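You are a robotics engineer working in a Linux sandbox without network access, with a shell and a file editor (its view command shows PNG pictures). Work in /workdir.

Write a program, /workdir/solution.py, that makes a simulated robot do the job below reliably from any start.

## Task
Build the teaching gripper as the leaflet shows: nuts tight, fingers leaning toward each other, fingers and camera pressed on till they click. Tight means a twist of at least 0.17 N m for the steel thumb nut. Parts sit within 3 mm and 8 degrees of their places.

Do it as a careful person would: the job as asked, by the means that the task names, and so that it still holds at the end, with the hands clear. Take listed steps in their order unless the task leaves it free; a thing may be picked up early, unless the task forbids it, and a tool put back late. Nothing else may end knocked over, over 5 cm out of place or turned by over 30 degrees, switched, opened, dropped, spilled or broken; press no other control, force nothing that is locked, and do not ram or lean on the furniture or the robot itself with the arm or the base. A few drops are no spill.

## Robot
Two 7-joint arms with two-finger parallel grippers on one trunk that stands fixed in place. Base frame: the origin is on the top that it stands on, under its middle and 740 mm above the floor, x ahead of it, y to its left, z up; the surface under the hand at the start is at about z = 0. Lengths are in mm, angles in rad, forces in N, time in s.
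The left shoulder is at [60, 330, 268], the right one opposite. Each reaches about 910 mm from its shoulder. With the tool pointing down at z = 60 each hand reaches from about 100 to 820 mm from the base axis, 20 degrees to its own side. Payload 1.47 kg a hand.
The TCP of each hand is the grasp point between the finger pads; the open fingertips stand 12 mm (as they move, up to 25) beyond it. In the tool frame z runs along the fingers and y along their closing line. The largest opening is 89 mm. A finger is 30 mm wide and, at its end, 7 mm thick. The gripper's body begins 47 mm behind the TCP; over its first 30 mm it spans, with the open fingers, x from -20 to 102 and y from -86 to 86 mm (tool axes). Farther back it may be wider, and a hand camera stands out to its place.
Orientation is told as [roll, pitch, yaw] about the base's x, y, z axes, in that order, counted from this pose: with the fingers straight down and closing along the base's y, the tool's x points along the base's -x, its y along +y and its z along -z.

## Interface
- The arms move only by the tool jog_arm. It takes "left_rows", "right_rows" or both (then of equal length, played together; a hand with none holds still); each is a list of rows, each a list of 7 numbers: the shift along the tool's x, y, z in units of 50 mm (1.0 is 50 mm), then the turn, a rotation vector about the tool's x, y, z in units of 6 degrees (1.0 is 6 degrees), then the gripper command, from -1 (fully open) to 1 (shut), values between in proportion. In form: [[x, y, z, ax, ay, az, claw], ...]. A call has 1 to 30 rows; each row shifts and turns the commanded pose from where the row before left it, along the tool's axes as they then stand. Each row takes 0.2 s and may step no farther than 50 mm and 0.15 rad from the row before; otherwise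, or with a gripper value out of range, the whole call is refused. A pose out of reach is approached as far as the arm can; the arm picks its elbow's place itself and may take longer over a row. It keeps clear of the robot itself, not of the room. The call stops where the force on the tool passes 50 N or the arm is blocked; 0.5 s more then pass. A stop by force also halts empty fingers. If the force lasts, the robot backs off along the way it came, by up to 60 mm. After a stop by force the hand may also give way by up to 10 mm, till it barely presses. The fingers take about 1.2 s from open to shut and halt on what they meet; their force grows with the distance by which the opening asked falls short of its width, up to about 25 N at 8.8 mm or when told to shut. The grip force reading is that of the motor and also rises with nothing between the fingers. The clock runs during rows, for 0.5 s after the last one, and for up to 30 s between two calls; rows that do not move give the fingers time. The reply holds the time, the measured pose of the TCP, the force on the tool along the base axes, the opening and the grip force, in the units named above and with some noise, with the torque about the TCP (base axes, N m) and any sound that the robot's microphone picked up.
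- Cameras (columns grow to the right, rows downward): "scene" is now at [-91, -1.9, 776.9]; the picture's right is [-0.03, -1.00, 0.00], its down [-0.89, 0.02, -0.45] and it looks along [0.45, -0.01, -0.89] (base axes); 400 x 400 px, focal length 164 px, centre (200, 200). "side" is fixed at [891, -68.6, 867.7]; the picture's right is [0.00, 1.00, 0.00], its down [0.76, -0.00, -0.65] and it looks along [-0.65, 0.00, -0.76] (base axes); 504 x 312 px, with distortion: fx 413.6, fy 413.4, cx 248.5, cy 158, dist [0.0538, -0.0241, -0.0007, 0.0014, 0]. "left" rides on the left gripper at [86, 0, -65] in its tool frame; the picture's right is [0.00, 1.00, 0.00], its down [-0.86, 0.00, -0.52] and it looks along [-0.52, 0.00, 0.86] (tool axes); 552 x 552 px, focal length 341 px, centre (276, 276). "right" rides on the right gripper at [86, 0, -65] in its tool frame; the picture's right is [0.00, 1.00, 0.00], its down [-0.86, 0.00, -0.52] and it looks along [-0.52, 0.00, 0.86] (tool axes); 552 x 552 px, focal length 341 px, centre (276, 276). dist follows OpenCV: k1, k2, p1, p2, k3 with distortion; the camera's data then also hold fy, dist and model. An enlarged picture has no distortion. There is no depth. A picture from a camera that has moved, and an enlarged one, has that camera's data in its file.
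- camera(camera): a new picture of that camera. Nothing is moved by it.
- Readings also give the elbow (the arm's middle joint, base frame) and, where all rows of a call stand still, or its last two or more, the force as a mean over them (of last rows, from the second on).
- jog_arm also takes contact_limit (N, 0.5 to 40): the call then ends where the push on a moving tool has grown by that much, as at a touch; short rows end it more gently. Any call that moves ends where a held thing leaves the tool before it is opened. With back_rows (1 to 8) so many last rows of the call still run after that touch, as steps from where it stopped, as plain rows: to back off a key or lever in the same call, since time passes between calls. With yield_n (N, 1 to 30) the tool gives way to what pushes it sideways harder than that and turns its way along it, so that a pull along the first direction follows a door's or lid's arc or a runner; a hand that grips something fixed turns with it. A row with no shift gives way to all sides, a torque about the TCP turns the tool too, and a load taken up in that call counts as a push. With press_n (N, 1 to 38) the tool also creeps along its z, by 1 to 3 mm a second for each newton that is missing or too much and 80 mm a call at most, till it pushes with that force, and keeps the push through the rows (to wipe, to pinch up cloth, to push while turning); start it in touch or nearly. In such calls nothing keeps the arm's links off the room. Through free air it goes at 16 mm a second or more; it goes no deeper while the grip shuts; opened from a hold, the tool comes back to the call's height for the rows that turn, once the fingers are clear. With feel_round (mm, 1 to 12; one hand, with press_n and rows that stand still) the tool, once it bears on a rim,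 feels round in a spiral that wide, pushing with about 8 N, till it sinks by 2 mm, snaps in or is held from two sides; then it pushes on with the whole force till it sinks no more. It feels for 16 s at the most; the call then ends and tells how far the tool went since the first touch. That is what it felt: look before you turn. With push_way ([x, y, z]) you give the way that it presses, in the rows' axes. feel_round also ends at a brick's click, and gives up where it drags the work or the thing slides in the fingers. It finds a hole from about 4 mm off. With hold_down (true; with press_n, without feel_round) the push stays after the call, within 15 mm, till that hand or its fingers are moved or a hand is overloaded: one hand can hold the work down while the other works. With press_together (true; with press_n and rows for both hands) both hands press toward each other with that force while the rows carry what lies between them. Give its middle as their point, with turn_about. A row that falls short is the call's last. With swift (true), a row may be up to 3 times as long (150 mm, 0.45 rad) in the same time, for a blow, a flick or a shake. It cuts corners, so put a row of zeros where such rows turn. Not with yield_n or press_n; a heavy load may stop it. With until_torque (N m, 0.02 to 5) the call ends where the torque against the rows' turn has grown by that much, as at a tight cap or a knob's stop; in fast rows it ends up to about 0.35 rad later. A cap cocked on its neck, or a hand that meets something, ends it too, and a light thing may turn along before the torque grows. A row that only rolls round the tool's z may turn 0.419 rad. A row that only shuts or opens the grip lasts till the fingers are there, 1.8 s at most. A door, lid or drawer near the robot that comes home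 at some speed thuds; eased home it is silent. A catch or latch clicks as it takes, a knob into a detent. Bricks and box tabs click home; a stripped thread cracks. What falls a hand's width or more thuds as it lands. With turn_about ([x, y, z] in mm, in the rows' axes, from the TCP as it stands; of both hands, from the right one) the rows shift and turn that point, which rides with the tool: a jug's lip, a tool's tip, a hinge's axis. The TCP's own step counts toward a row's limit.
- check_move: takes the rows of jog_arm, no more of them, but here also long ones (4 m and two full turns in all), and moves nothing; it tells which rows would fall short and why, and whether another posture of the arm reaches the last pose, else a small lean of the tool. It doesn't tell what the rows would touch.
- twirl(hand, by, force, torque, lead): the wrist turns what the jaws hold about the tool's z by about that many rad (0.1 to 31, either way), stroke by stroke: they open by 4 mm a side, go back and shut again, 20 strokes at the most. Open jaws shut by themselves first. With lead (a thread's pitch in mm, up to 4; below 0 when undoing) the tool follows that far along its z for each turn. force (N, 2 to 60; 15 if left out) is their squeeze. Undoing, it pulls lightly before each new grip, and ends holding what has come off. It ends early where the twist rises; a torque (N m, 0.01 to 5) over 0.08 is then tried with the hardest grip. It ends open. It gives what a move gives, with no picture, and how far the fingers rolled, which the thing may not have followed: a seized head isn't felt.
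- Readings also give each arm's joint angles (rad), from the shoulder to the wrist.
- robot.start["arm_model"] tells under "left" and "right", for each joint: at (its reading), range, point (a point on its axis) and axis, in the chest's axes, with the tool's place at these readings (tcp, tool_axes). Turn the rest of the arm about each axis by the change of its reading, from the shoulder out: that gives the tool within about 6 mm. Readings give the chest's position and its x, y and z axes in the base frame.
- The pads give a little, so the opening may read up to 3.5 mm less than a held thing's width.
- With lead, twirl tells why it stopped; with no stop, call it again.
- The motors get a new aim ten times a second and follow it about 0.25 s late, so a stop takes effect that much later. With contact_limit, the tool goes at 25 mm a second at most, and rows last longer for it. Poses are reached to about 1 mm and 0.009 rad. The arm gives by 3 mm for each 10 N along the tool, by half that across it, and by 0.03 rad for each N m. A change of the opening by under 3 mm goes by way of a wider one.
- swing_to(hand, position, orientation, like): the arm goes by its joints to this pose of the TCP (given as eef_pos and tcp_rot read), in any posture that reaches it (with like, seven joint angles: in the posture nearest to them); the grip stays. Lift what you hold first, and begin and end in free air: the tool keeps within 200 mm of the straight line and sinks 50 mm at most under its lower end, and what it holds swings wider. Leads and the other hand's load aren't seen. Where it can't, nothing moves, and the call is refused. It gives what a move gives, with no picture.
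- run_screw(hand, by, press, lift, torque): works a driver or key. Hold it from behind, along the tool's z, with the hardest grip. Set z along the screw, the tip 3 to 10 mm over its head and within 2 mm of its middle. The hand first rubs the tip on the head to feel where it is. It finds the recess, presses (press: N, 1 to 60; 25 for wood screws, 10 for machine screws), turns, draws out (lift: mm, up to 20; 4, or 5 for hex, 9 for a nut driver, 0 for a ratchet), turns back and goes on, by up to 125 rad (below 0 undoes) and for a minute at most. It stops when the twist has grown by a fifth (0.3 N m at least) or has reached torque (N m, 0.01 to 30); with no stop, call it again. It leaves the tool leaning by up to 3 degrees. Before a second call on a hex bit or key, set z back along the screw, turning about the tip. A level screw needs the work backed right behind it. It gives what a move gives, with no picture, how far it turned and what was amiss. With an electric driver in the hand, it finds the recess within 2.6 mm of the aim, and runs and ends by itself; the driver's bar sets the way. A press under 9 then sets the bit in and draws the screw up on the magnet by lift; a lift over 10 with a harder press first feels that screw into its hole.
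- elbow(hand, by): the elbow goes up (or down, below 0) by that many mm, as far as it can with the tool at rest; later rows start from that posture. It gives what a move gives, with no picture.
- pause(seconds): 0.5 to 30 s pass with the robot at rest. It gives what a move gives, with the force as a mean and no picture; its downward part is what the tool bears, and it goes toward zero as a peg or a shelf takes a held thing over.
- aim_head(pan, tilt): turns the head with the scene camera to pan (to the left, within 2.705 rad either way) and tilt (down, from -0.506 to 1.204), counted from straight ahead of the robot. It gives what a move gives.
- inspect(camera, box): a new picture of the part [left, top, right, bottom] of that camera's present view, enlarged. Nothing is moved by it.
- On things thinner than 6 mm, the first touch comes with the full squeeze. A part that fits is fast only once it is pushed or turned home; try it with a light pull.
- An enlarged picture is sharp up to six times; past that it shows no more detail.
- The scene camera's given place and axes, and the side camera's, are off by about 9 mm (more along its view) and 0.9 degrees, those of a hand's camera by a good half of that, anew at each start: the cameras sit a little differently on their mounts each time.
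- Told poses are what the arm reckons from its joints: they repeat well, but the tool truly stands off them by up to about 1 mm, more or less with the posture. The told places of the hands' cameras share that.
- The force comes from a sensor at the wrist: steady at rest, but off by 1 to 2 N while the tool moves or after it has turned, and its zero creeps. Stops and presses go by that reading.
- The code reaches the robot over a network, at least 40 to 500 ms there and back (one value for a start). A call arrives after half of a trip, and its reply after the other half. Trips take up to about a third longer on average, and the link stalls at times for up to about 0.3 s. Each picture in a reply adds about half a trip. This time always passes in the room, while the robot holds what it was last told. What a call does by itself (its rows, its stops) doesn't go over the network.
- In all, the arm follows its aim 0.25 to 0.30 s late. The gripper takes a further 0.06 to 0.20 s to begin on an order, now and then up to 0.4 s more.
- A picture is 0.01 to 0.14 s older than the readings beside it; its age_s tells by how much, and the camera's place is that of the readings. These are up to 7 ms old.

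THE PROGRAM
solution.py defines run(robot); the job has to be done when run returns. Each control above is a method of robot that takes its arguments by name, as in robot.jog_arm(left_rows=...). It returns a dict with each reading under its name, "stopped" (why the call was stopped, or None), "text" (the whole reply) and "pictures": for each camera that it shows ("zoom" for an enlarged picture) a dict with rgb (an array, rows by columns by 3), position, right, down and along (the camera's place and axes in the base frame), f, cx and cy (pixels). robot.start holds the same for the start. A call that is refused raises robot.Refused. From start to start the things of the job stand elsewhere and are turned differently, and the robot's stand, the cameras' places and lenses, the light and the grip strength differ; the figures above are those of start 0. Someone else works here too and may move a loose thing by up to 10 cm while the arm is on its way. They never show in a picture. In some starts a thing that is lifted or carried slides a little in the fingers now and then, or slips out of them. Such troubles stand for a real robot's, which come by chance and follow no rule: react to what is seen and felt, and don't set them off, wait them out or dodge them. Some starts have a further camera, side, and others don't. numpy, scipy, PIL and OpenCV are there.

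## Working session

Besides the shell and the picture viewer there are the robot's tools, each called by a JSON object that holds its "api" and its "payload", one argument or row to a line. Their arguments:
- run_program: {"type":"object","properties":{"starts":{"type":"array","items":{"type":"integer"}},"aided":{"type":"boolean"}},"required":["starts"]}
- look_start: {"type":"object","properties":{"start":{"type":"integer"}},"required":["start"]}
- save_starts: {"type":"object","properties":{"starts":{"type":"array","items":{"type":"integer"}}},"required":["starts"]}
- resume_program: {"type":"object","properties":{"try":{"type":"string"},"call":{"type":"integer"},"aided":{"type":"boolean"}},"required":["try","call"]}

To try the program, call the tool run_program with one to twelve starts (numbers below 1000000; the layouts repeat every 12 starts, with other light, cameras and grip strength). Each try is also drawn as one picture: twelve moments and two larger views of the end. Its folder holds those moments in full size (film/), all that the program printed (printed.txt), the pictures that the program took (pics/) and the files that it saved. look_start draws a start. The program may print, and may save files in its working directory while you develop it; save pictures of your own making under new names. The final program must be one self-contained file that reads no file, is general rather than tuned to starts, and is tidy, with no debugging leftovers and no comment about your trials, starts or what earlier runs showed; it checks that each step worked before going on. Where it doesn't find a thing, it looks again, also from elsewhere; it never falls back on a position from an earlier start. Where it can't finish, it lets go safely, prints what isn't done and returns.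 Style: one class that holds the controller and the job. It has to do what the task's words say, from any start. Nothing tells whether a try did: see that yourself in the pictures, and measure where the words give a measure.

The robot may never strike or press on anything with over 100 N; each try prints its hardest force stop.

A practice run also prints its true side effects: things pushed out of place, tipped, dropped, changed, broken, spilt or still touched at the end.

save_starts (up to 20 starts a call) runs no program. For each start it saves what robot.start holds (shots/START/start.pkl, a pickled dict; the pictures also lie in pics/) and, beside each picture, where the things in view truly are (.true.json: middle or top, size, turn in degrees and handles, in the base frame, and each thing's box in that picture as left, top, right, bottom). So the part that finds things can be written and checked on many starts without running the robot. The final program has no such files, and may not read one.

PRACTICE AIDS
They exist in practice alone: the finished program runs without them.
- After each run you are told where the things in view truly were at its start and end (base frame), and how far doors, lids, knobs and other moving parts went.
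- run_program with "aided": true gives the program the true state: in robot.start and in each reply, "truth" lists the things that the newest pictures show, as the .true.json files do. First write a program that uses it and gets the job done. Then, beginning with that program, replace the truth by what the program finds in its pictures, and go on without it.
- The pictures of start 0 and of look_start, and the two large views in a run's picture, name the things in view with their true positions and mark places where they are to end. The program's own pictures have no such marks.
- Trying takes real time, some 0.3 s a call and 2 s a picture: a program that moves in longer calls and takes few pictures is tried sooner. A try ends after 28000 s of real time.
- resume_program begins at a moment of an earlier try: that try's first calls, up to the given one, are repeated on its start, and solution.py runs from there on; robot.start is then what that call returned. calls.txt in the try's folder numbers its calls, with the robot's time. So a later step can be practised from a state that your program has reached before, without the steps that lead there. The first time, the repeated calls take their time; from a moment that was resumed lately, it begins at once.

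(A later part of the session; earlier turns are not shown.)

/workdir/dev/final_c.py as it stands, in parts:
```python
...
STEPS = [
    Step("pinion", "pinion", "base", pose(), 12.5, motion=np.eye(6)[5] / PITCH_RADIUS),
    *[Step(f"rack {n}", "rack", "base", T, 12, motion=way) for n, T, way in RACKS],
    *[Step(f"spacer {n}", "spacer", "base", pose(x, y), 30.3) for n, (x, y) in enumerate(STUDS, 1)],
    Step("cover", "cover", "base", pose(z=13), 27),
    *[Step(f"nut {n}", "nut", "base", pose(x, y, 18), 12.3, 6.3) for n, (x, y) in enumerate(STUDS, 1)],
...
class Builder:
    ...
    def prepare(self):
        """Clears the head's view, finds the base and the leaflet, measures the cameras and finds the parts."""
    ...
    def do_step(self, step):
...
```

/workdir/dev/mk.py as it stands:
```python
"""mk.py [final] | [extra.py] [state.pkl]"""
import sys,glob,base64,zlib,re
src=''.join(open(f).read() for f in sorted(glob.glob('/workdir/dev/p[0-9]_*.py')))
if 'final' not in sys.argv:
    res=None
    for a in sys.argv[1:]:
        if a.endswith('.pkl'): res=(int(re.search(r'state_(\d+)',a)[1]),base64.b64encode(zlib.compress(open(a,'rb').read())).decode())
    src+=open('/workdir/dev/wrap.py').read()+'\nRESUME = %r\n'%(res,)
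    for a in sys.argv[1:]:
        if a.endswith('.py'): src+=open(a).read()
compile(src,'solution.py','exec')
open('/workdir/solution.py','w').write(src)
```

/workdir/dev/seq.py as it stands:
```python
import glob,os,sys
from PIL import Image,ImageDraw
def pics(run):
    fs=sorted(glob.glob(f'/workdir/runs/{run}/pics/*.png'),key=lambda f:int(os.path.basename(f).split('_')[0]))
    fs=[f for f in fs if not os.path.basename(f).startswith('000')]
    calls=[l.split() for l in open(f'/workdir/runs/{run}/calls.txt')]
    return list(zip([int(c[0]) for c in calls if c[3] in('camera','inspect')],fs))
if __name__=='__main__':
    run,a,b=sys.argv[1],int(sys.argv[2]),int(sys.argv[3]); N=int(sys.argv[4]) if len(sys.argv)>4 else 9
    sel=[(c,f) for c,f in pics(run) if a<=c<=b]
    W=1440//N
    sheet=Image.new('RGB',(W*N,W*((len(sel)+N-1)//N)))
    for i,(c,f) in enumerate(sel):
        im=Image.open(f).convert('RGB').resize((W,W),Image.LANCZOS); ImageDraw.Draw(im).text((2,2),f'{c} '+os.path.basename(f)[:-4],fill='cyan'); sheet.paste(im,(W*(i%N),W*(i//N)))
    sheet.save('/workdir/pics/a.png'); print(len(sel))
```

View /workdir/pics/a.png

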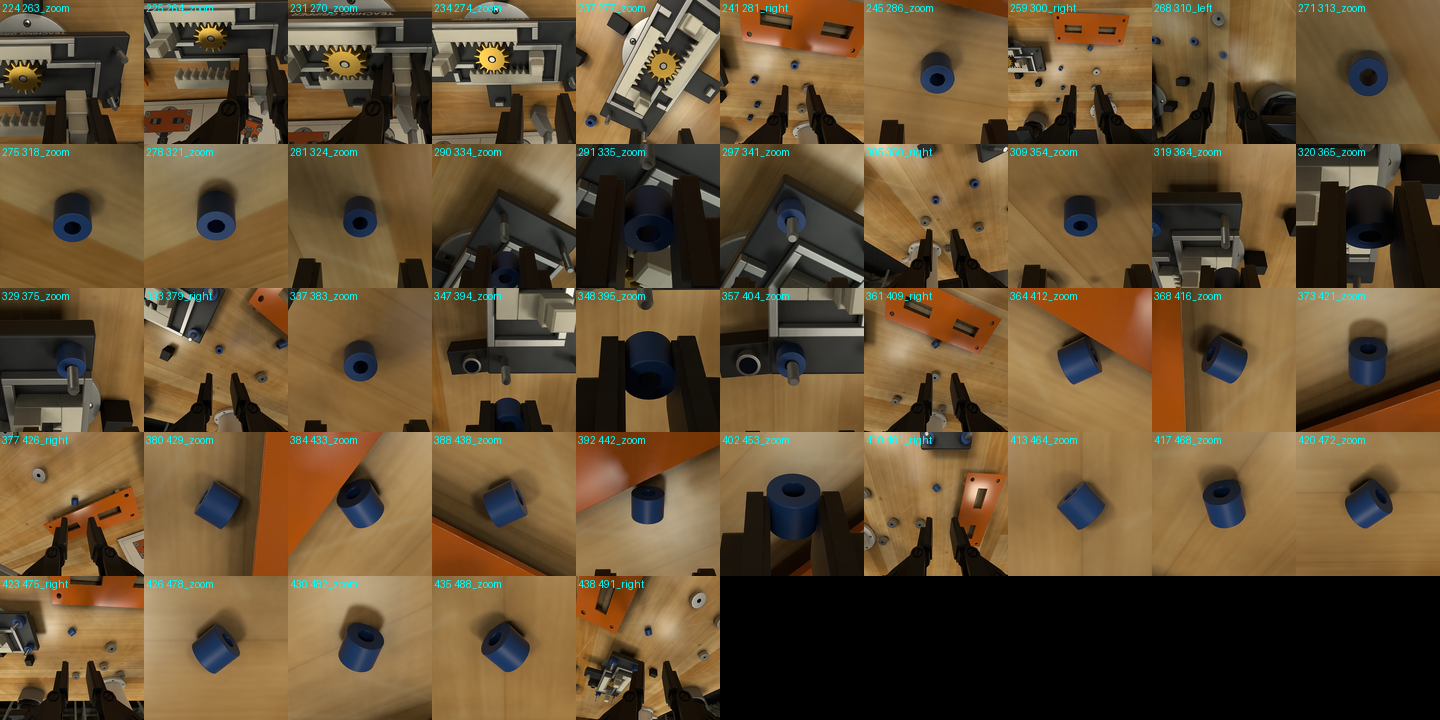

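```bash
cd /workdir; sed -n 405,578p runs/029_start115/calls.txt | awk '{printf "%s:%d %s; ", $1,$2,substr($4,1,4)}' | cut -c1-2600; echo; python dev/seq.py 029_start114 365 730 12
```

```text
405:1164 jog_; 406:1165 jog_; 407:1167 jog_; 408:1195 chec; 409:1200 jog_; 410:1200 came; 411:1202 chec; 412:1206 jog_; 413:1207 insp; 414:1208 chec; 415:1214 jog_; 416:1216 jog_; 417:1217 insp; 418:1217 chec; 419:1223 jog_; 420:1223 insp; 421:1253 chec; 422:1258 jog_; 423:1258 came; 424:1259 chec; 425:1263 jog_; 426:1263 insp; 427:1264 chec; 428:1271 jog_; 429:1273 jog_; 430:1273 insp; 431:1274 chec; 432:1281 jog_; 433:1287 jog_; 434:1288 jog_; 435:1289 insp; 436:1319 chec; 437:1323 jog_; 438:1323 came; 439:1325 chec; 440:1328 jog_; 441:1328 insp; 442:1329 chec; 443:1336 jog_; 444:1338 jog_; 445:1338 insp; 446:1339 chec; 447:1346 jog_; 448:1348 jog_; 449:1348 insp; 450:1379 chec; 451:1383 jog_; 452:1383 came; 453:1386 chec; 454:1390 jog_; 455:1390 insp; 456:1391 chec; 457:1398 jog_; 458:1400 jog_; 459:1400 insp; 460:1401 chec; 461:1406 jog_; 462:1406 insp; 463:1436 chec; 464:1440 jog_; 465:1440 came; 466:1442 chec; 467:1446 jog_; 468:1446 insp; 469:1447 chec; 470:1454 jog_; 471:1456 jog_; 472:1456 insp; 473:1457 chec; 474:1462 jog_; 475:1462 insp; 476:1493 chec; 477:1496 jog_; 478:1497 came; 479:1499 chec; 480:1502 jog_; 481:1502 insp; 482:1503 chec; 483:1510 jog_; 484:1512 jog_; 485:1512 insp; 486:1513 chec; 487:1520 jog_; 488:1527 jog_; 489:1528 jog_; 490:1528 insp; 491:1558 chec; 492:1562 jog_; 493:1563 came; 494:1565 chec; 495:1568 jog_; 496:1569 insp; 497:1570 chec; 498:1576 jog_; 499:1578 jog_; 500:1578 insp; 501:1579 chec; 502:1584 jog_; 503:1584 insp; 504:1615 chec; 505:1618 jog_; 506:1619 came; 507:1621 chec; 508:1624 jog_; 509:1624 insp; 510:1625 chec; 511:1632 jog_; 512:1634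 jog_; 513:1634 insp; 514:1635 chec; 515:1642 jog_; 516:1649 jog_; 517:1650 jog_; 518:1650 insp; 519:1680 chec; 520:1684 jog_; 521:1685 came; 522:1688 chec; 523:1692 jog_; 524:1692 insp; 525:1693 chec; 526:1700 jog_; 527:1702 jog_; 528:1702 insp; 529:1703 chec; 530:1708 jog_; 531:1708 insp; 532:1738 chec; 533:1742 jog_; 534:1742 came; 535:1745 chec; 536:1748 jog_; 537:1749 insp; 538:1750 chec; 539:1757 jog_; 540:1758 jog_; 541:1759 insp; 542:1760 chec; 543:1767 jog_; 544:1773 jog_; 545:1775 jog_; 546:1775 insp; 547:1805 chec; 548:1809 jog_; 549:1809 came; 550:1812 chec; 551:1816 jog_; 552:1816 insp; 553:1817 chec; 554:1824 jog_; 555:1826 jog_; 556:1826 insp; 557:1827 chec; 558:1832 jog_; 559:1832 insp; 560:1862 chec; 561:1866 jog_; 562:1866 came; 563:1869 chec; 564:1872 jog_; 565:1872 insp; 566:1873 chec; 567:1880 jog_; 568:1882 jog_; 569:1882 insp; 570:1883 chec; 571:1890 jog_; 572:1897 jog_; 573:1898 jog_; 574:1898 insp; 575:1924 chec; 576:1931 jog_; 577:1933 jog_; 578:1

59
```

View /workdir/pics/a.png

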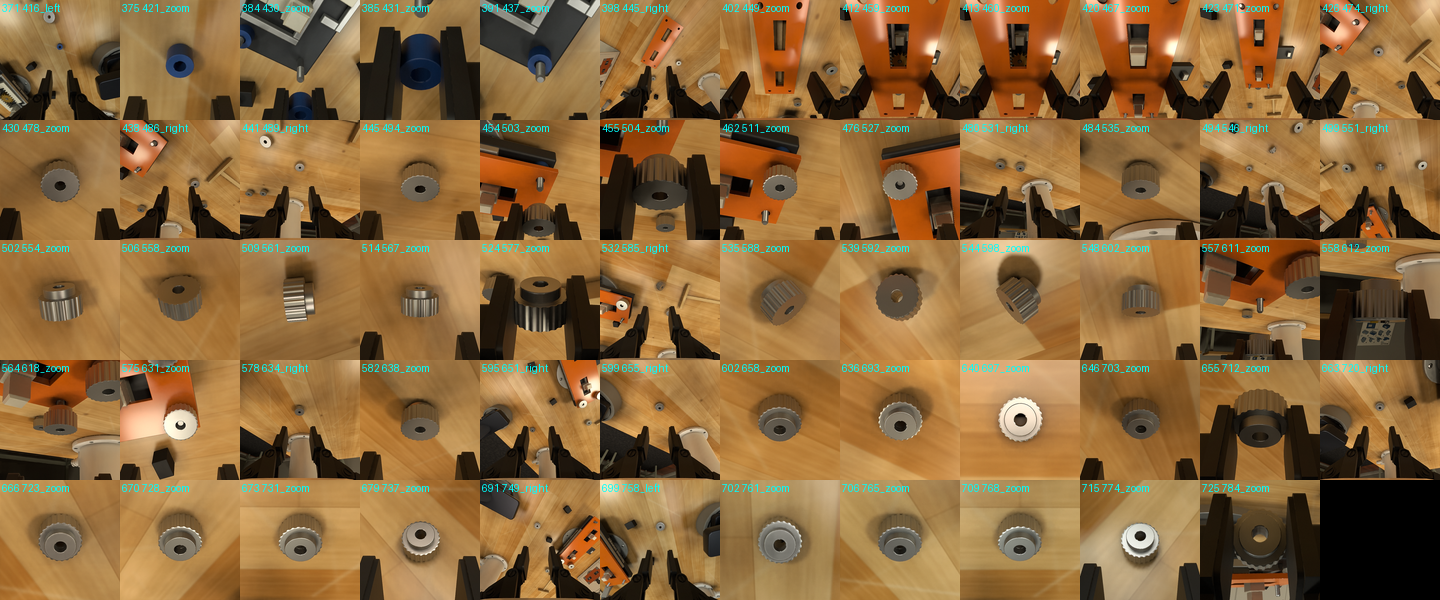

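```bash
cd /workdir; sed -n '600,640p;712,730p' runs/029_start114/calls.txt | awk '{printf "%s:%d %s; ", $1,$2,substr($4,1,4)}' | cut -c1-2600; echo; ls runs/029_start114/film; python dev/seq.py 029_start117 520 720 12; python - <<'E'
from PIL import Image
import glob
fs=sorted(glob.glob('/workdir/runs/029_start114/film/*.png'))
im=Image.open('/workdir/runs/029_start114/film.png'); im.crop((0,600,1280,1000)).save('/workdir/pics/b.png')
E
```

```text
600:1717 chec; 601:1720 jog_; 602:1721 insp; 603:1723 chec; 604:1723 chec; 605:1723 chec; 606:1723 chec; 607:1724 chec; 608:1724 chec; 609:1724 chec; 610:1724 chec; 611:1724 chec; 612:1724 chec; 613:1725 chec; 614:1725 chec; 615:1725 chec; 616:1725 chec; 617:1725 chec; 618:1727 chec; 619:1728 chec; 620:1728 chec; 621:1728 chec; 622:1728 chec; 623:1728 chec; 624:1728 chec; 625:1728 chec; 626:1729 chec; 627:1729 chec; 628:1729 chec; 629:1729 chec; 630:1729 chec; 631:1729 chec; 632:1729 chec; 633:1730 chec; 634:1736 jog_; 635:1738 jog_; 636:1738 insp; 637:1739 chec; 638:1745 jog_; 639:1746 elbo; 640:1746 insp; 712:1971 jog_; 713:1977 jog_; 714:1978 elbo; 715:1978 insp; 716:1979 jog_; 717:1982 jog_; 718:1984 jog_; 719:1988 jog_; 720:1989 jog_; 721:1989 chec; 722:1996 jog_; 723:1997 jog_; 724:1998 jog_; 725:1999 insp; 726:1999 chec; 727:2000 jog_; 728:2003 jog_; 729:2005 jog_; 730:2007 jog_; 

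00_0s.png
01_45s.png
02_111s.png
03_160s.png
04_272s.png
05_424s.png
06_599s.png
07_920s.png
08_1129s.png
09_1350s.png
10_1728s.png
11_2007s.png
68
```

View /workdir/pics/a.png

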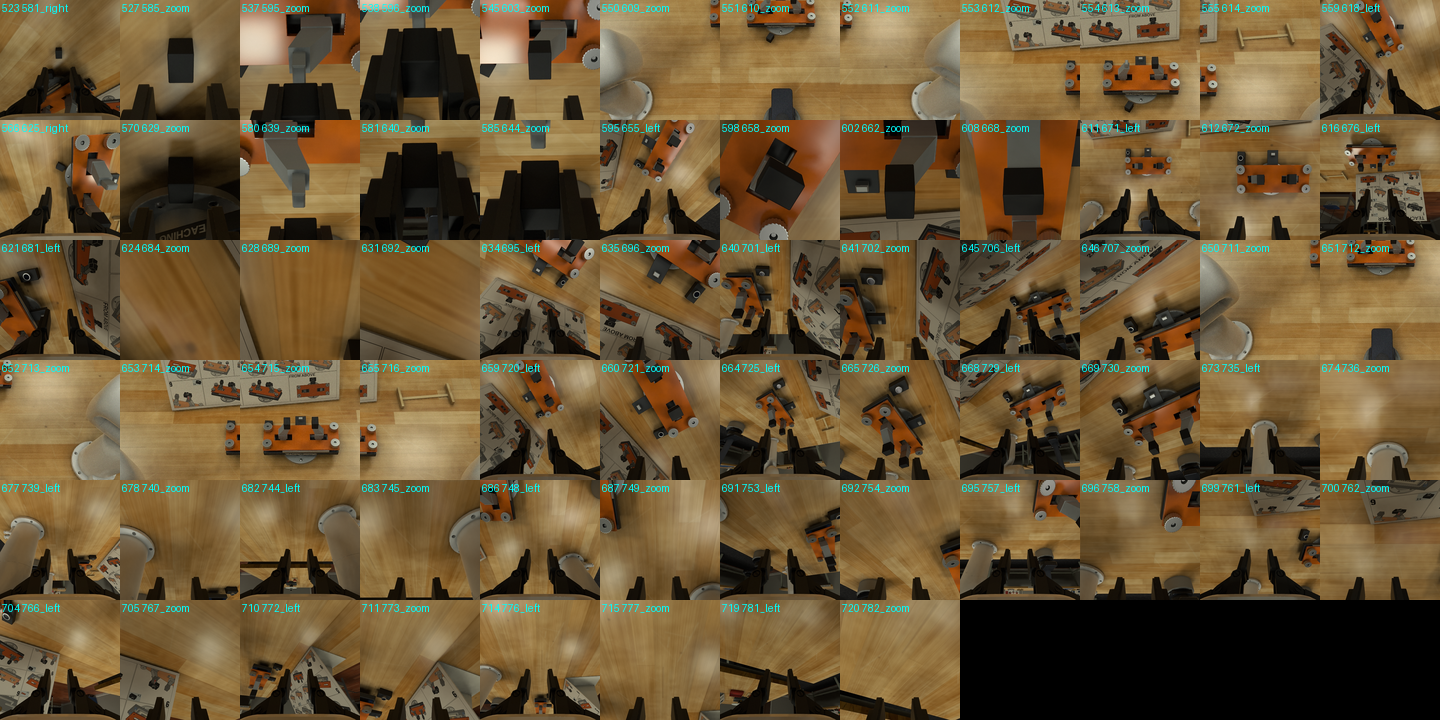

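View /workdir/pics/b.png

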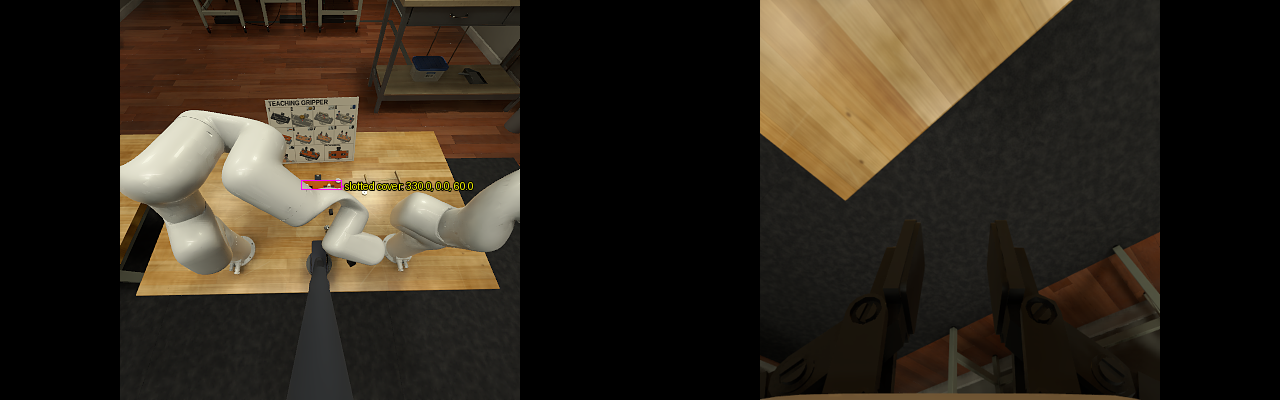

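```bash
cd /workdir/dev; sed -n 113,251p p6_job.py
```

```text
    def play(self, rows, control="jog_arm", **options):
        rows = [[*map(float, row), self.claws[self.hand]] for row in rows]
        return self.call(control, **{f"{self.hand}_rows": rows}, **options)

    def rows_through(self, goals, step=np.inf, turn=np.inf):
        rows, T = [], self.aim
        for goal in goals:
            move = difference(goal, T)
            count = int(max(np.linalg.norm(move[:3]) / step, np.linalg.norm(move[3:]) / turn)) + 1
            for _ in range(count):
                axes = (T @ DOWN)[:3, :3]
                rows.append(np.r_[move[:3] @ axes / 50, move[3:] @ axes / (6 * DEG)] / count)
                T = nudged(T, move / count)
        return rows

    def reaches(self, *goals):
        reply = self.play(self.rows_through(goals), "check_move")
        return not reply.get("stopped") and f"{self.hand} hand would fall short" not in reply

    def jog(self, *goals, step=20.0, **options):
        """Moves the hand in straight lines through the goals; tells whether nothing stopped it."""
        rows = self.rows_through([*goals, goals[-1]], step, 0.145)
        for first in range(0, len(rows), 30):
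            if self.play(rows[first:first + 30], **options)["stopped"]:
                self.aim = self.told()
                return False
        self.aim = goals[-1]
        return True

    def settle(self, goal):
        """Brings the hand close to the goal, anew from above, since the joints do not follow very small steps."""
        self.jog(goal, step=5, contact_limit=10)
        for _ in range(3):
            error = difference(goal, self.told())
            if np.linalg.norm(error[:2]) < 0.35 or np.linalg.norm(error[:3]) > 4:
                break
            aim = nudged(self.aim, error * [0.7, 0.7, 0, 0, 0, 0.7])
            self.jog(raised(aim, 4), aim, step=4)

    def set_opening(self, opening):
        self.claws[self.hand] = float(np.clip(1 - 2 * opening / WIDEST, -1, 1))
        return self.play(np.zeros((3, 6)))

    def room_along(self, path, points):
        """The least room that the hand and its load leave at these poses."""
        rooms = []
        for T in path:
            near = points[points[:, 2] > T[2, 3] - 150]
            rooms.append(hand_clearance(T, self.opening(), near))
            if self.held:
                load = SHAPES[self.held.kind], T @ self.held.pose
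                rooms += [lowest(*load), distance([load], near)]
        return min(rooms)

    def ways_up(self, T, posture, height, margin, points):
        """The poses in a clear line from T, at this height and this far from the robot, with their postures."""
        arm, rise = self.arms[self.hand], max(height - T[2, 3], 0)
        ahead, inward = np.eye(2)[0], unit(arm.points[0, :2] - T[:2, 3])
        for shift in (0 * ahead, 30 * ahead, 60 * ahead, 100 * ahead, 50 * inward, 120 * inward):
            line = [pose(*shift * share, rise * share) @ T for share in np.linspace(0, 1, 8)]
            q = best_posture(arm, line[-1], posture)[0]
            if (q is not None and body_room(arm, q)[0] > margin
                    and self.room_along(line, points) >= min(5, self.room_along([T], points) - 1)):
                yield line[-1], q

    def route(self, goal, posture, floor, wary):
        """The lowest clear way, straight in the joints, from above the hand to above the goal; or None."""
        arm, points = self.arms[self.hand], skin_of(self.bodies())
        floor, margin = max(floor, min(self.aim[2, 3], goal[2, 3])), 45 if wary else 15
        if posture is None or self.room_along([goal], points) < -1:
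            return None
        for height in np.arange(floor, max(floor + 1, 420), 20):
            starts = (q for T, q in self.ways_up(self.aim, self.joints(), height, margin, points)
                      if not wary or self.reaches(T))
            ends = (q for _, q in self.ways_up(goal, posture, height, margin, points))
            for last, first in itertools.islice(zip(ends, starts), 1):
                path = hand_poses(arm, np.linspace(first, last, min(3 + int(14 * np.abs(last - first).max()), 27)))
                if self.room_along(path, points) > 14:
                    return path
        return None

    def swing(self, goal, posture):
        reply = self.call("swing_to", hand=self.hand, position=goal[:3, 3].tolist(), like=posture.tolist(),
                          orientation=Rotation.from_matrix(goal[:3, :3]).as_euler("xyz").tolist())
        self.aim = self.told() if reply["stopped"] else goal
        return not reply["stopped"]

    def is_at(self, goal, within=4.0):
        return np.linalg.norm(difference(goal, self.told()) * np.repeat([1, 60], 3)) < within

    def travel(self, goal, toward=None):
        """Takes the hand over all obstacles to the goal, in a posture that suits the pose it goes toward next."""
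        arm, toward = self.arms[self.hand], goal if toward is None else toward
        posture, self.aim = best_posture(arm, toward)[0], self.told()
        far = np.linalg.norm(goal[:2, 3] - self.aim[:2, 3]) > 70
        ways = [(125 * far, False, False), (200, True, False), (340, True, True)]
        if abs(self.joints()[2]) > TWISTED:
            ways.insert(0, ways.pop())
        for floor, wary, by_swing in ways:
            path = self.route(goal, posture, floor, wary)
            if path is not None and by_swing:
                swung = self.reaches(path[0]) and self.jog(path[0]) and self.swing(path[-1], posture)
                path = path[-1:] if swung else None
            if path is not None and self.reaches(*path, goal, toward):
                descent = [nudged(goal, difference(path[-1], goal) * share ** 2) for share in np.linspace(1, 0, 6)]
                self.jog(path[0], *path, *descent, step=35)
                self.aim = self.told()
                if self.is_at(goal, 8):
                    self.raise_elbow()
                    return True
                break
        if not self.lost_load():
            arm.barred.append(toward)
        return False

    def raise_elbow(self):
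        """Brings back an elbow that has drifted down to one side."""
        arm = self.arms[self.hand]
        posture = best_posture(arm, self.aim)[0]
        if posture is not None:
            now, wanted = joint_motions(arm.axes, arm.points, [self.joints(), posture])[:, 3] @ np.r_[arm.points[3], 1]
            if wanted[2] - now[2] > 15:
                self.call("elbow", hand=self.hand, by=float(wanted[2] - now[2]))
                self.aim = self.told()

    def park(self):
        """Takes the working hand out to its own side; tells whether it got there."""
        shoulder, side = self.arms[self.hand].points[0], SIDES[self.hand]
        rests = [pose(shoulder[0] + 110, shoulder[1] + 380 * side, 330, yaw * DEG * side) for yaw in (130, 60, 200)]
        return np.linalg.norm(rests[0][:3, 3] - self.aim[:3, 3]) < 20 or any(map(self.travel, rests))

    def use(self, hand):
        """Gives the work to this hand, provided that the other one gets out of its way."""
        if hand != self.hand and self.park():
            self.hand = hand
            self.aim = self.told()
        return hand == self.hand
```

```bash
cd /workdir; sed -n '536,612p' runs/029_start117/calls.txt | awk '{printf "%s:%d %s; ", $1,$2,substr($4,1,4)}'; echo; python dev/seq.py 029_start117 566 612 5
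```

```text
536:1904 jog_; 537:1905 insp; 538:1906 insp; 539:1906 chec; 540:1907 jog_; 541:1909 jog_; 542:1912 jog_; 543:1914 jog_; 544:1916 jog_; 545:1916 insp; 546:1917 chec; 547:1923 jog_; 548:1925 jog_; 549:1926 elbo; 550:1926 insp; 551:1927 insp; 552:1927 insp; 553:1927 insp; 554:1928 insp; 555:1928 insp; 556:1929 chec; 557:1936 jog_; 558:1939 jog_; 559:1939 came; 560:1943 chec; 561:1950 jog_; 562:1955 jog_; 563:1956 chec; 564:1962 jog_; 565:1969 jog_; 566:1969 came; 567:1972 jog_; 568:1972 chec; 569:1977 jog_; 570:1977 insp; 571:1978 jog_; 572:1981 jog_; 573:1983 jog_; 574:1987 jog_; 575:1988 jog_; 576:1988 chec; 577:1995 jog_; 578:1997 jog_; 579:1998 jog_; 580:1998 insp; 581:1999 insp; 582:2001 jog_; 583:2002 jog_; 584:2004 jog_; 585:2004 insp; 586:2009 jog_; 587:2010 jog_; 588:2012 jog_; 589:2017 chec; 590:2024 jog_; 591:2030 jog_; 592:2031 chec; 593:2037 jog_; 594:2039 jog_; 595:2039 came; 596:2041 chec; 597:2045 jog_; 598:2045 insp; 599:2046 chec; 600:2053 jog_; 601:2054 jog_; 602:2054 insp; 603:2055 chec; 604:2061 jog_; 605:2068 jog_; 606:2069 jog_; 607:2070 elbo; 608:2070 insp; 609:2076 chec; 610:2081 jog_; 611:2081 came; 612:2082 insp; 
11
```

View /workdir/pics/a.png

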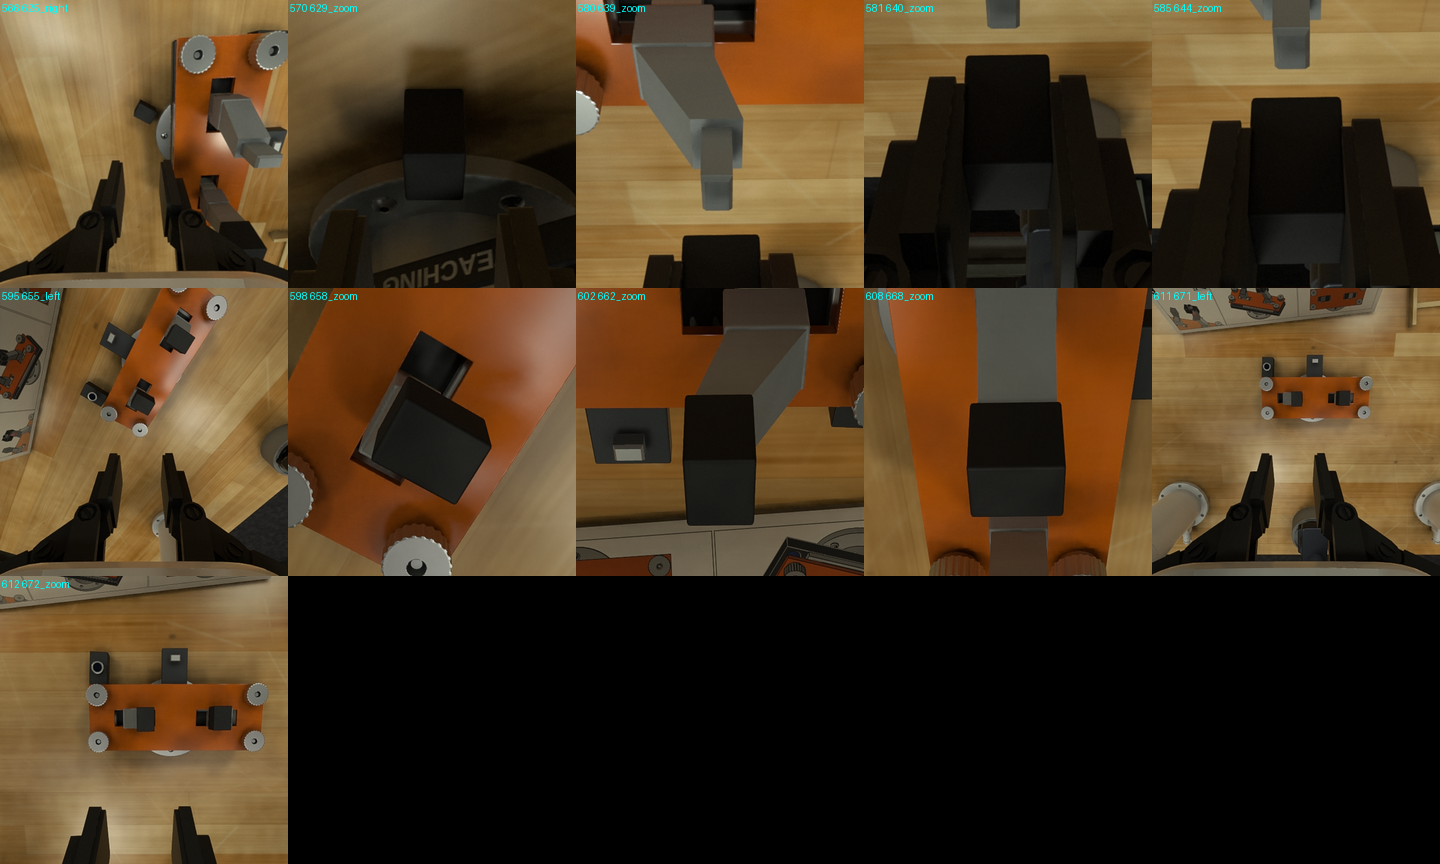

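```bash
cd /workdir/dev; sed -n 60,127p wrap.py; cat > x_prep.py <<'E'
def MAIN(b):
    b.prepare()
    b.bring = lambda *a: True
    b.do_step(STEPS[0])
E
python mk.py x_prep.py; ls x_*.py
```

```text
            with open("state_%04d.pkl" % _N["call"], "wb") as f: _pk.dump(_freeze({k: v for k, v in vars(self).items() if k not in ("robot", "state")}), f)
        _log(">" + name, *map(_fmt, a), *["%s=%s" % (x, _fmt(y)) for x, y in k.items()])
        _N["depth"] += 1; t = _tm.process_time()
        try: r = fn(self, *a, **k)
        finally: _N["depth"] -= 1
        t = _tm.process_time() - t
        if not (name in ("travel", "park", "still_holds") and r) and (r is not None or t > 3): _log("<" + name, _fmt(r), "cpu %.0f" % t if t > 3 else "")
        if name == "travel" and r:
            q = best_posture(self.arms[self.hand], self.aim)[0]
            if q is None or np.abs(q - self.joints())[3:].max() > 0.5: _log("POSTURE", self.joints(), q)
        if name in ("survey", "prepare", "search"): _log("LOOSE", [(t.kind, *middle_of(t)[:2].round().astype(int).tolist()) for t in self.loose])
        return r
    return g
def _freeze(v):
    if isinstance(v, Shape): return ("@shape", next(k for k, s in {**SHAPES, "POLE": POLE, "COLUMN": COLUMN}.items() if s is v))
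    if isinstance(v, tuple) and hasattr(v, "_fields"): return ("@nt", type(v).__name__, [_freeze(x) for x in v])
    if isinstance(v, (list, tuple)): return ("@" + type(v).__name__, [_freeze(x) for x in v])
    if isinstance(v, dict): return {k: np.zeros((len(x), 1)) if k == "rgb" else _freeze(x) for k, x in v.items()}
    return v
def _thaw(v):
    if isinstance(v, tuple):
        if v[0] == "@shape": return {**SHAPES, "POLE": POLE, "COLUMN": COLUMN}[v[1]]
        if v[0] == "@nt": return globals()[v[1]](*map(_thaw, v[2]))
        return (list if v[0] == "@list" else tuple)(map(_thaw, v[1]))
    if isinstance(v, dict): return {k: _thaw(x) for k, x in v.items()}
    return v
for _k, _f in list(vars(Builder).items()):
    if callable(_f) and not _k.startswith("_") and _k not in _QUIET: setattr(Builder, _k, _trace(_k, _f))
_fit_pose = fit_pose
def fit_pose(shape, T, views, spread, reach, others=(), expected=None):
    fit = _fit_pose(shape, T, views, spread, reach, others, expected)
    fr = _sys._getframe(1)
    if fr.f_locals.get("along"): return fit
    while fr.f_code.co_name.startswith("<"): fr = fr.f_back
    who = fr.f_code.co_name
    if "self" in fr.f_locals and who not in ("review", "find_leaflet", "sight"): _save(who, shape, T, views, others, fit)
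    return fit
def _pack(v): return dict(png=cv2.imencode(".png", v.rgb)[1], camera=v.camera, f=v.f, centre=v.centre, at=v.hand[0][1] if v.hand else None)
def _wrapfit(name, unpack):
    fn = globals()[name]
    def g(*a):
        t = _tm.process_time(); fit = fn(*a)
        kind, T, views, others = unpack(*a)
        if name == "find_tumbled": _log("CANDS", _fmt(fit))
        _save(name, SHAPES[kind], T, views, others, (fit[0] if fit else Fit(T, 0, 0, 0, 0)) if isinstance(fit, list) else fit)
        if _tm.process_time() - t > 5: _log("cpu", round(_tm.process_time() - t))
        return fit
    globals()[name] = g
_wrapfit("held_fit", lambda k, T, p, v: (k, T, [v], []))
_wrapfit("any_way_up", lambda *a: a)
_wrapfit("find_tumbled", lambda k, v, f, b, p: (k, pose(*p), v, f + b))
_sight = Builder.sight
def _sighted(self, step, view=None, height=0.0):
    view = view or self.look(at=apply(self.seat(step), SHAPES[step.kind].middle), size=2 * radius_of(SHAPES[step.kind]) + 60)
    T = raised(self.seat(step, 0), height); fit = _sight(self, step, view, height)
    _save("sight", SHAPES[step.kind], T, [view], self.bodies(but=step.name), fit or Fit(T, 0, 0, 0, 0))
    return fit
Builder.sight = _sighted
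def _save(who, shape, T, views, others, fit):
        b = _N["b"]; _N["fit"] += 1
        d = difference(fit.pose, T)
        _log("FIT%d" % _N["fit"], who, _name(shape), _fmt(fit), "moved", d[:3], d[3:] / DEG)
        v = views[0]
        with open("fit_%03d_%s_%s.pkl" % (_N["fit"], who, _name(shape)), "wb") as f:
            _pk.dump(dict(kind=_name(shape), T=T, fit=fit.pose, views=list(map(_pack, views)),
                          hand=b.told(), opening=b.opening(), mount=b.mounts[b.hand], held=tuple(b.held) if b.held else None,
                          others=[(_name(s), P) for s, P in others if _name(s) != "other"]), f)
def run(robot):
x_105.py
x_cal.py
x_chk.py
x_col.py
x_collect.py
x_drop.py
x_hand.py
x_mesh.py
x_prep.py
x_rack.py
x_scatter.py
```

{"api": "run_program", "payload": {
  "starts": [117,115,114],
  "aided": true
}}

```text
start 117: the program ran to its end; ended at 176 s after 72 calls; force stops 0; side effects: none; picture: runs/030_start117/film.png
truly, at the start (base frame, mm): brass pinion middle [160.0, 59.0, 6.0], turned -84.0 degrees; toothed rack middle [151.0, 246.0, 20.0], turned -82.0 degrees; toothed rack middle [340.0, 260.0, 20.0], turned -115.0 degrees; spacer middle [117.0, -92.0, 7.0], turned -126.0 degrees; spacer middle [185.0, -147.0, 7.0], turned -92.0 degrees; spacer middle [163.0, -43.0, 7.0], turned -101.0 degrees; spacer middle [386.0, -174.0, 7.0], turned -129.0 degrees; slotted cover middle [525.0, -286.0, 19.0], turned -85.0 degrees; rubber tip middle [262.0, 34.0, 12.0], turned -121.0 degrees; rubber tip middle [227.0, 105.0, 12.0], turned -132.0 degrees; steel thumb nut middle [204.0, -296.0, 8.0], turned -95.0 degrees; steel thumb nut middle [191.0, -343.0, 8.0], turned -107.0 degrees; steel thumb nut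 middle [398.0, -273.0, 8.0], turned -73.0 degrees; steel thumb nut middle [402.0, -355.0, 8.0], turned -126.0 degrees; gripper finger middle [387.0, 174.0, 34.0], turned -47.0 degrees; gripper finger middle [425.0, 265.0, 34.0], turned -106.0 degrees
truly, at the end (base frame, mm): brass pinion middle [160.0, 59.0, 6.0], turned -84.0 degrees; toothed rack middle [151.0, 246.0, 20.0], turned -82.0 degrees; toothed rack middle [340.0, 260.0, 20.0], turned -115.0 degrees; spacer middle [117.0, -92.0, 7.0], turned -126.0 degrees; spacer middle [185.0, -147.0, 7.0], turned -92.0 degrees; spacer middle [163.0, -43.0, 7.0], turned -101.0 degrees; spacer middle [386.0, -174.0, 7.0], turned -129.0 degrees; slotted cover middle [525.0, -286.0, 19.0], turned -85.0 degrees; rubber tip middle [262.0, 34.0, 12.0], turned -121.0 degrees; rubber tip middle [227.0, 105.0, 12.0], turned -132.0 degrees; steel thumb nut middle [204.0, -296.0, 8.0], turned -95.0 degrees; steel thumb nut middle [191.0, -343.0, 8.0], turned -107.0 degrees; steel thumb nut middle [398.0, -273.0, 8.0], turned -73.0 degrees; steel thumb nut middle [402.0, -355.0, 8.0], turned -126.0 degrees; gripper finger middle [387.0, 174.0, 34.0], turned -47.0 degrees; gripper finger middle [425.0, 265.0, 34.0], turned -106.0 degrees
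ne 2033, in run
    print("undone:", MAIN(b) if "MAIN" in globals() else b.build())
                     ~~~~^^^
  File "solution.py", line 2042, in MAIN
    b.do_step(STEPS[0])
    ~~~~~~~~~^^^^^^^^^^
  File "solution.py", line 1956, in g
    with open("state_%04d.pkl" % _N["call"], "wb") as f: _pk.dump(_freeze({k: v for k, v in vars(self).items() if k not in ("robot", "state")}), f)
                                                         ~~~~~~~~^^^^^^^^^^^^^^^^^^^^^^^^^^^^^^^^^^^^^^^^^^^^^^^^^^^^^^^^^^^^^^^^^^^^^^^^^^^^^^^^^^
AttributeError: Can't get local object 'MAIN.<locals>.<lambda>'

start 115: the program ran to its end; ended at 184 s after 70 calls; force stops 0; side effects: none; picture: runs/030_start115/film.png
truly, at the start (base frame, mm): brass pinion middle [241.0, 160.0, 6.0], turned -89.0 degrees; toothed rack middle [157.0, 198.0, 20.0], turned -82.0 degrees; toothed rack middle [340.0, 264.0, 20.0], turned -103.0 degrees; spacer middle [130.0, -119.0, 7.0], turned -86.0 degrees; spacer middle [334.0, -241.0, 7.0], turned -101.0 degrees; spacer middle [283.0, -149.0, 7.0], turned -84.0 degrees; spacer middle [195.0, -148.0, 7.0], turned -98.0 degrees; slotted cover middle [413.0, -252.0, 19.0], turned -93.0 degrees; rubber tip middle [225.0, -56.0, 12.0], turned -93.0 degrees; rubber tip middle [261.0, 11.0, 12.0], turned -94.0 degrees; steel thumb nut middle [141.0, -192.0, 8.0], turned -82.0 degrees; steel thumb nut middle [149.0, -348.0, 8.0], turned -75.0 degrees; steel thumb nut middle [270.0, -282.0, 8.0], turned -105.0 degrees; steel thumb nut middle [193.0, -280.0, 8.0], turned -54.0 degrees; gripper finger middle [465.0, 61.0, 34.0], turned -111.0 degrees; gripper finger middle [450.0, 198.0, 34.0], turned -79.0 degrees
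truly, at the end (base frame, mm): brass pinion middle [241.0, 160.0, 6.0], turned -89.0 degrees; toothed rack middle [157.0, 198.0, 20.0], turned -82.0 degrees; toothed rack middle [340.0, 264.0, 20.0], turned -103.0 degrees; spacer middle [130.0, -119.0, 7.0], turned -86.0 degrees; spacer middle [334.0, -241.0, 7.0], turned -101.0 degrees; spacer middle [283.0, -149.0, 7.0], turned -84.0 degrees; spacer middle [195.0, -148.0, 7.0], turned -98.0 degrees; slotted cover middle [413.0, -252.0, 19.0], turned -93.0 degrees; rubber tip middle [225.0, -56.0, 12.0], turned -93.0 degrees; rubber tip middle [261.0, 11.0, 12.0], turned -94.0 degrees; steel thumb nut middle [141.0, -192.0, 8.0], turned -82.0 degrees; steel thumb nut middle [149.0, -348.0, 8.0], turned -75.0 degrees; steel thumb nut middle [270.0, -282.0, 8.0], turned -105.0 degrees; steel thumb nut middle [193.0, -280.0, 8.0], turned -54.0 degrees; gripper finger middle [465.0, 61.0, 34.0], turned -111.0 degrees; gripper finger middle [450.0, 198.0, 34.0], turned -79.0 degrees
ne 2033, in run
    print("undone:", MAIN(b) if "MAIN" in globals() else b.build())
                     ~~~~^^^
  File "solution.py", line 2042, in MAIN
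    b.do_step(STEPS[0])
    ~~~~~~~~~^^^^^^^^^^
  File "solution.py", line 1956, in g
    with open("state_%04d.pkl" % _N["call"], "wb") as f: _pk.dump(_freeze({k: v for k, v in vars(self).items() if k not in ("robot", "state")}), f)
                                                         ~~~~~~~~^^^^^^^^^^^^^^^^^^^^^^^^^^^^^^^^^^^^^^^^^^^^^^^^^^^^^^^^^^^^^^^^^^^^^^^^^^^^^^^^^^
AttributeError: Can't get local object 'MAIN.<locals>.<lambda>'

start 114: the program ran to its end; ended at 176 s after 73 calls; force stops 0; side effects: none; picture: runs/030_start114/film.png
truly, at the start (base frame, mm): brass pinion middle [166.0, 142.0, 6.0], turned -101.0 degrees; toothed rack middle [168.0, 297.0, 20.0], turned -75.0 degrees; toothed rack middle [289.0, 293.0, 20.0], turned -77.0 degrees; spacer middle [126.0, -85.0, 7.0], turned -61.0 degrees; spacer middle [224.0, -178.0, 7.0], turned -115.0 degrees; spacer middle [286.0, -114.0, 7.0], turned -77.0 degrees; spacer middle [264.0, -187.0, 7.0], turned -86.0 degrees; slotted cover middle [406.0, -328.0, 19.0], turned -83.0 degrees; rubber tip middle [228.0, -58.0, 12.0], turned -82.0 degrees; rubber tip middle [217.0, 82.0, 12.0], turned -106.0 degrees; steel thumb nut middle [124.0, -159.0, 8.0], turned -96.0 degrees; steel thumb nut middle [140.0, -211.0, 8.0], turned -118.0 degrees; steel thumb nut middle [326.0, -166.0, 8.0], turned -118.0 degrees; steel thumb nut middle [284.0, -316.0, 8.0], turned -71.0 degrees; gripper finger middle [444.0, 175.0, 34.0], turned -115.0 degrees; gripper finger middle [501.0, 266.0, 34.0], turned -59.0 degrees
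truly, at the end (base frame, mm): brass pinion middle [166.0, 142.0, 6.0], turned -101.0 degrees; toothed rack middle [168.0, 297.0, 20.0], turned -75.0 degrees; toothed rack middle [289.0, 293.0, 20.0], turned -77.0 degrees; spacer middle [126.0, -85.0, 7.0], turned -61.0 degrees; spacer middle [224.0, -178.0, 7.0], turned -115.0 degrees; spacer middle [286.0, -114.0, 7.0], turned -77.0 degrees; spacer middle [264.0, -187.0, 7.0], turned -86.0 degrees; slotted cover middle [406.0, -328.0, 19.0], turned -83.0 degrees; rubber tip middle [228.0, -58.0, 12.0], turned -82.0 degrees; rubber tip middle [217.0, 82.0, 12.0], turned -106.0 degrees; steel thumb nut middle [124.0, -159.0, 8.0], turned -96.0 degrees; steel thumb nut middle [140.0, -211.0, 8.0], turned -118.0 degrees; steel thumb nut middle [326.0, -166.0, 8.0], turned -118.0 degrees; steel thumb nut middle [284.0, -316.0, 8.0], turned -71.0 degrees; gripper finger middle [444.0, 175.0, 34.0], turned -115.0 degrees; gripper finger middle [501.0, 266.0, 34.0], turned -59.0 degrees
ne 2033, in run
    print("undone:", MAIN(b) if "MAIN" in globals() else b.build())
                     ~~~~^^^
  File "solution.py", line 2042, in MAIN
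    b.do_step(STEPS[0])
    ~~~~~~~~~^^^^^^^^^^
  File "solution.py", line 1956, in g
    with open("state_%04d.pkl" % _N["call"], "wb") as f: _pk.dump(_freeze({k: v for k, v in vars(self).items() if k not in ("robot", "state")}), f)
                                                         ~~~~~~~~^^^^^^^^^^^^^^^^^^^^^^^^^^^^^^^^^^^^^^^^^^^^^^^^^^^^^^^^^^^^^^^^^^^^^^^^^^^^^^^^^^
AttributeError: Can't get local object 'MAIN.<locals>.<lambda>'
```

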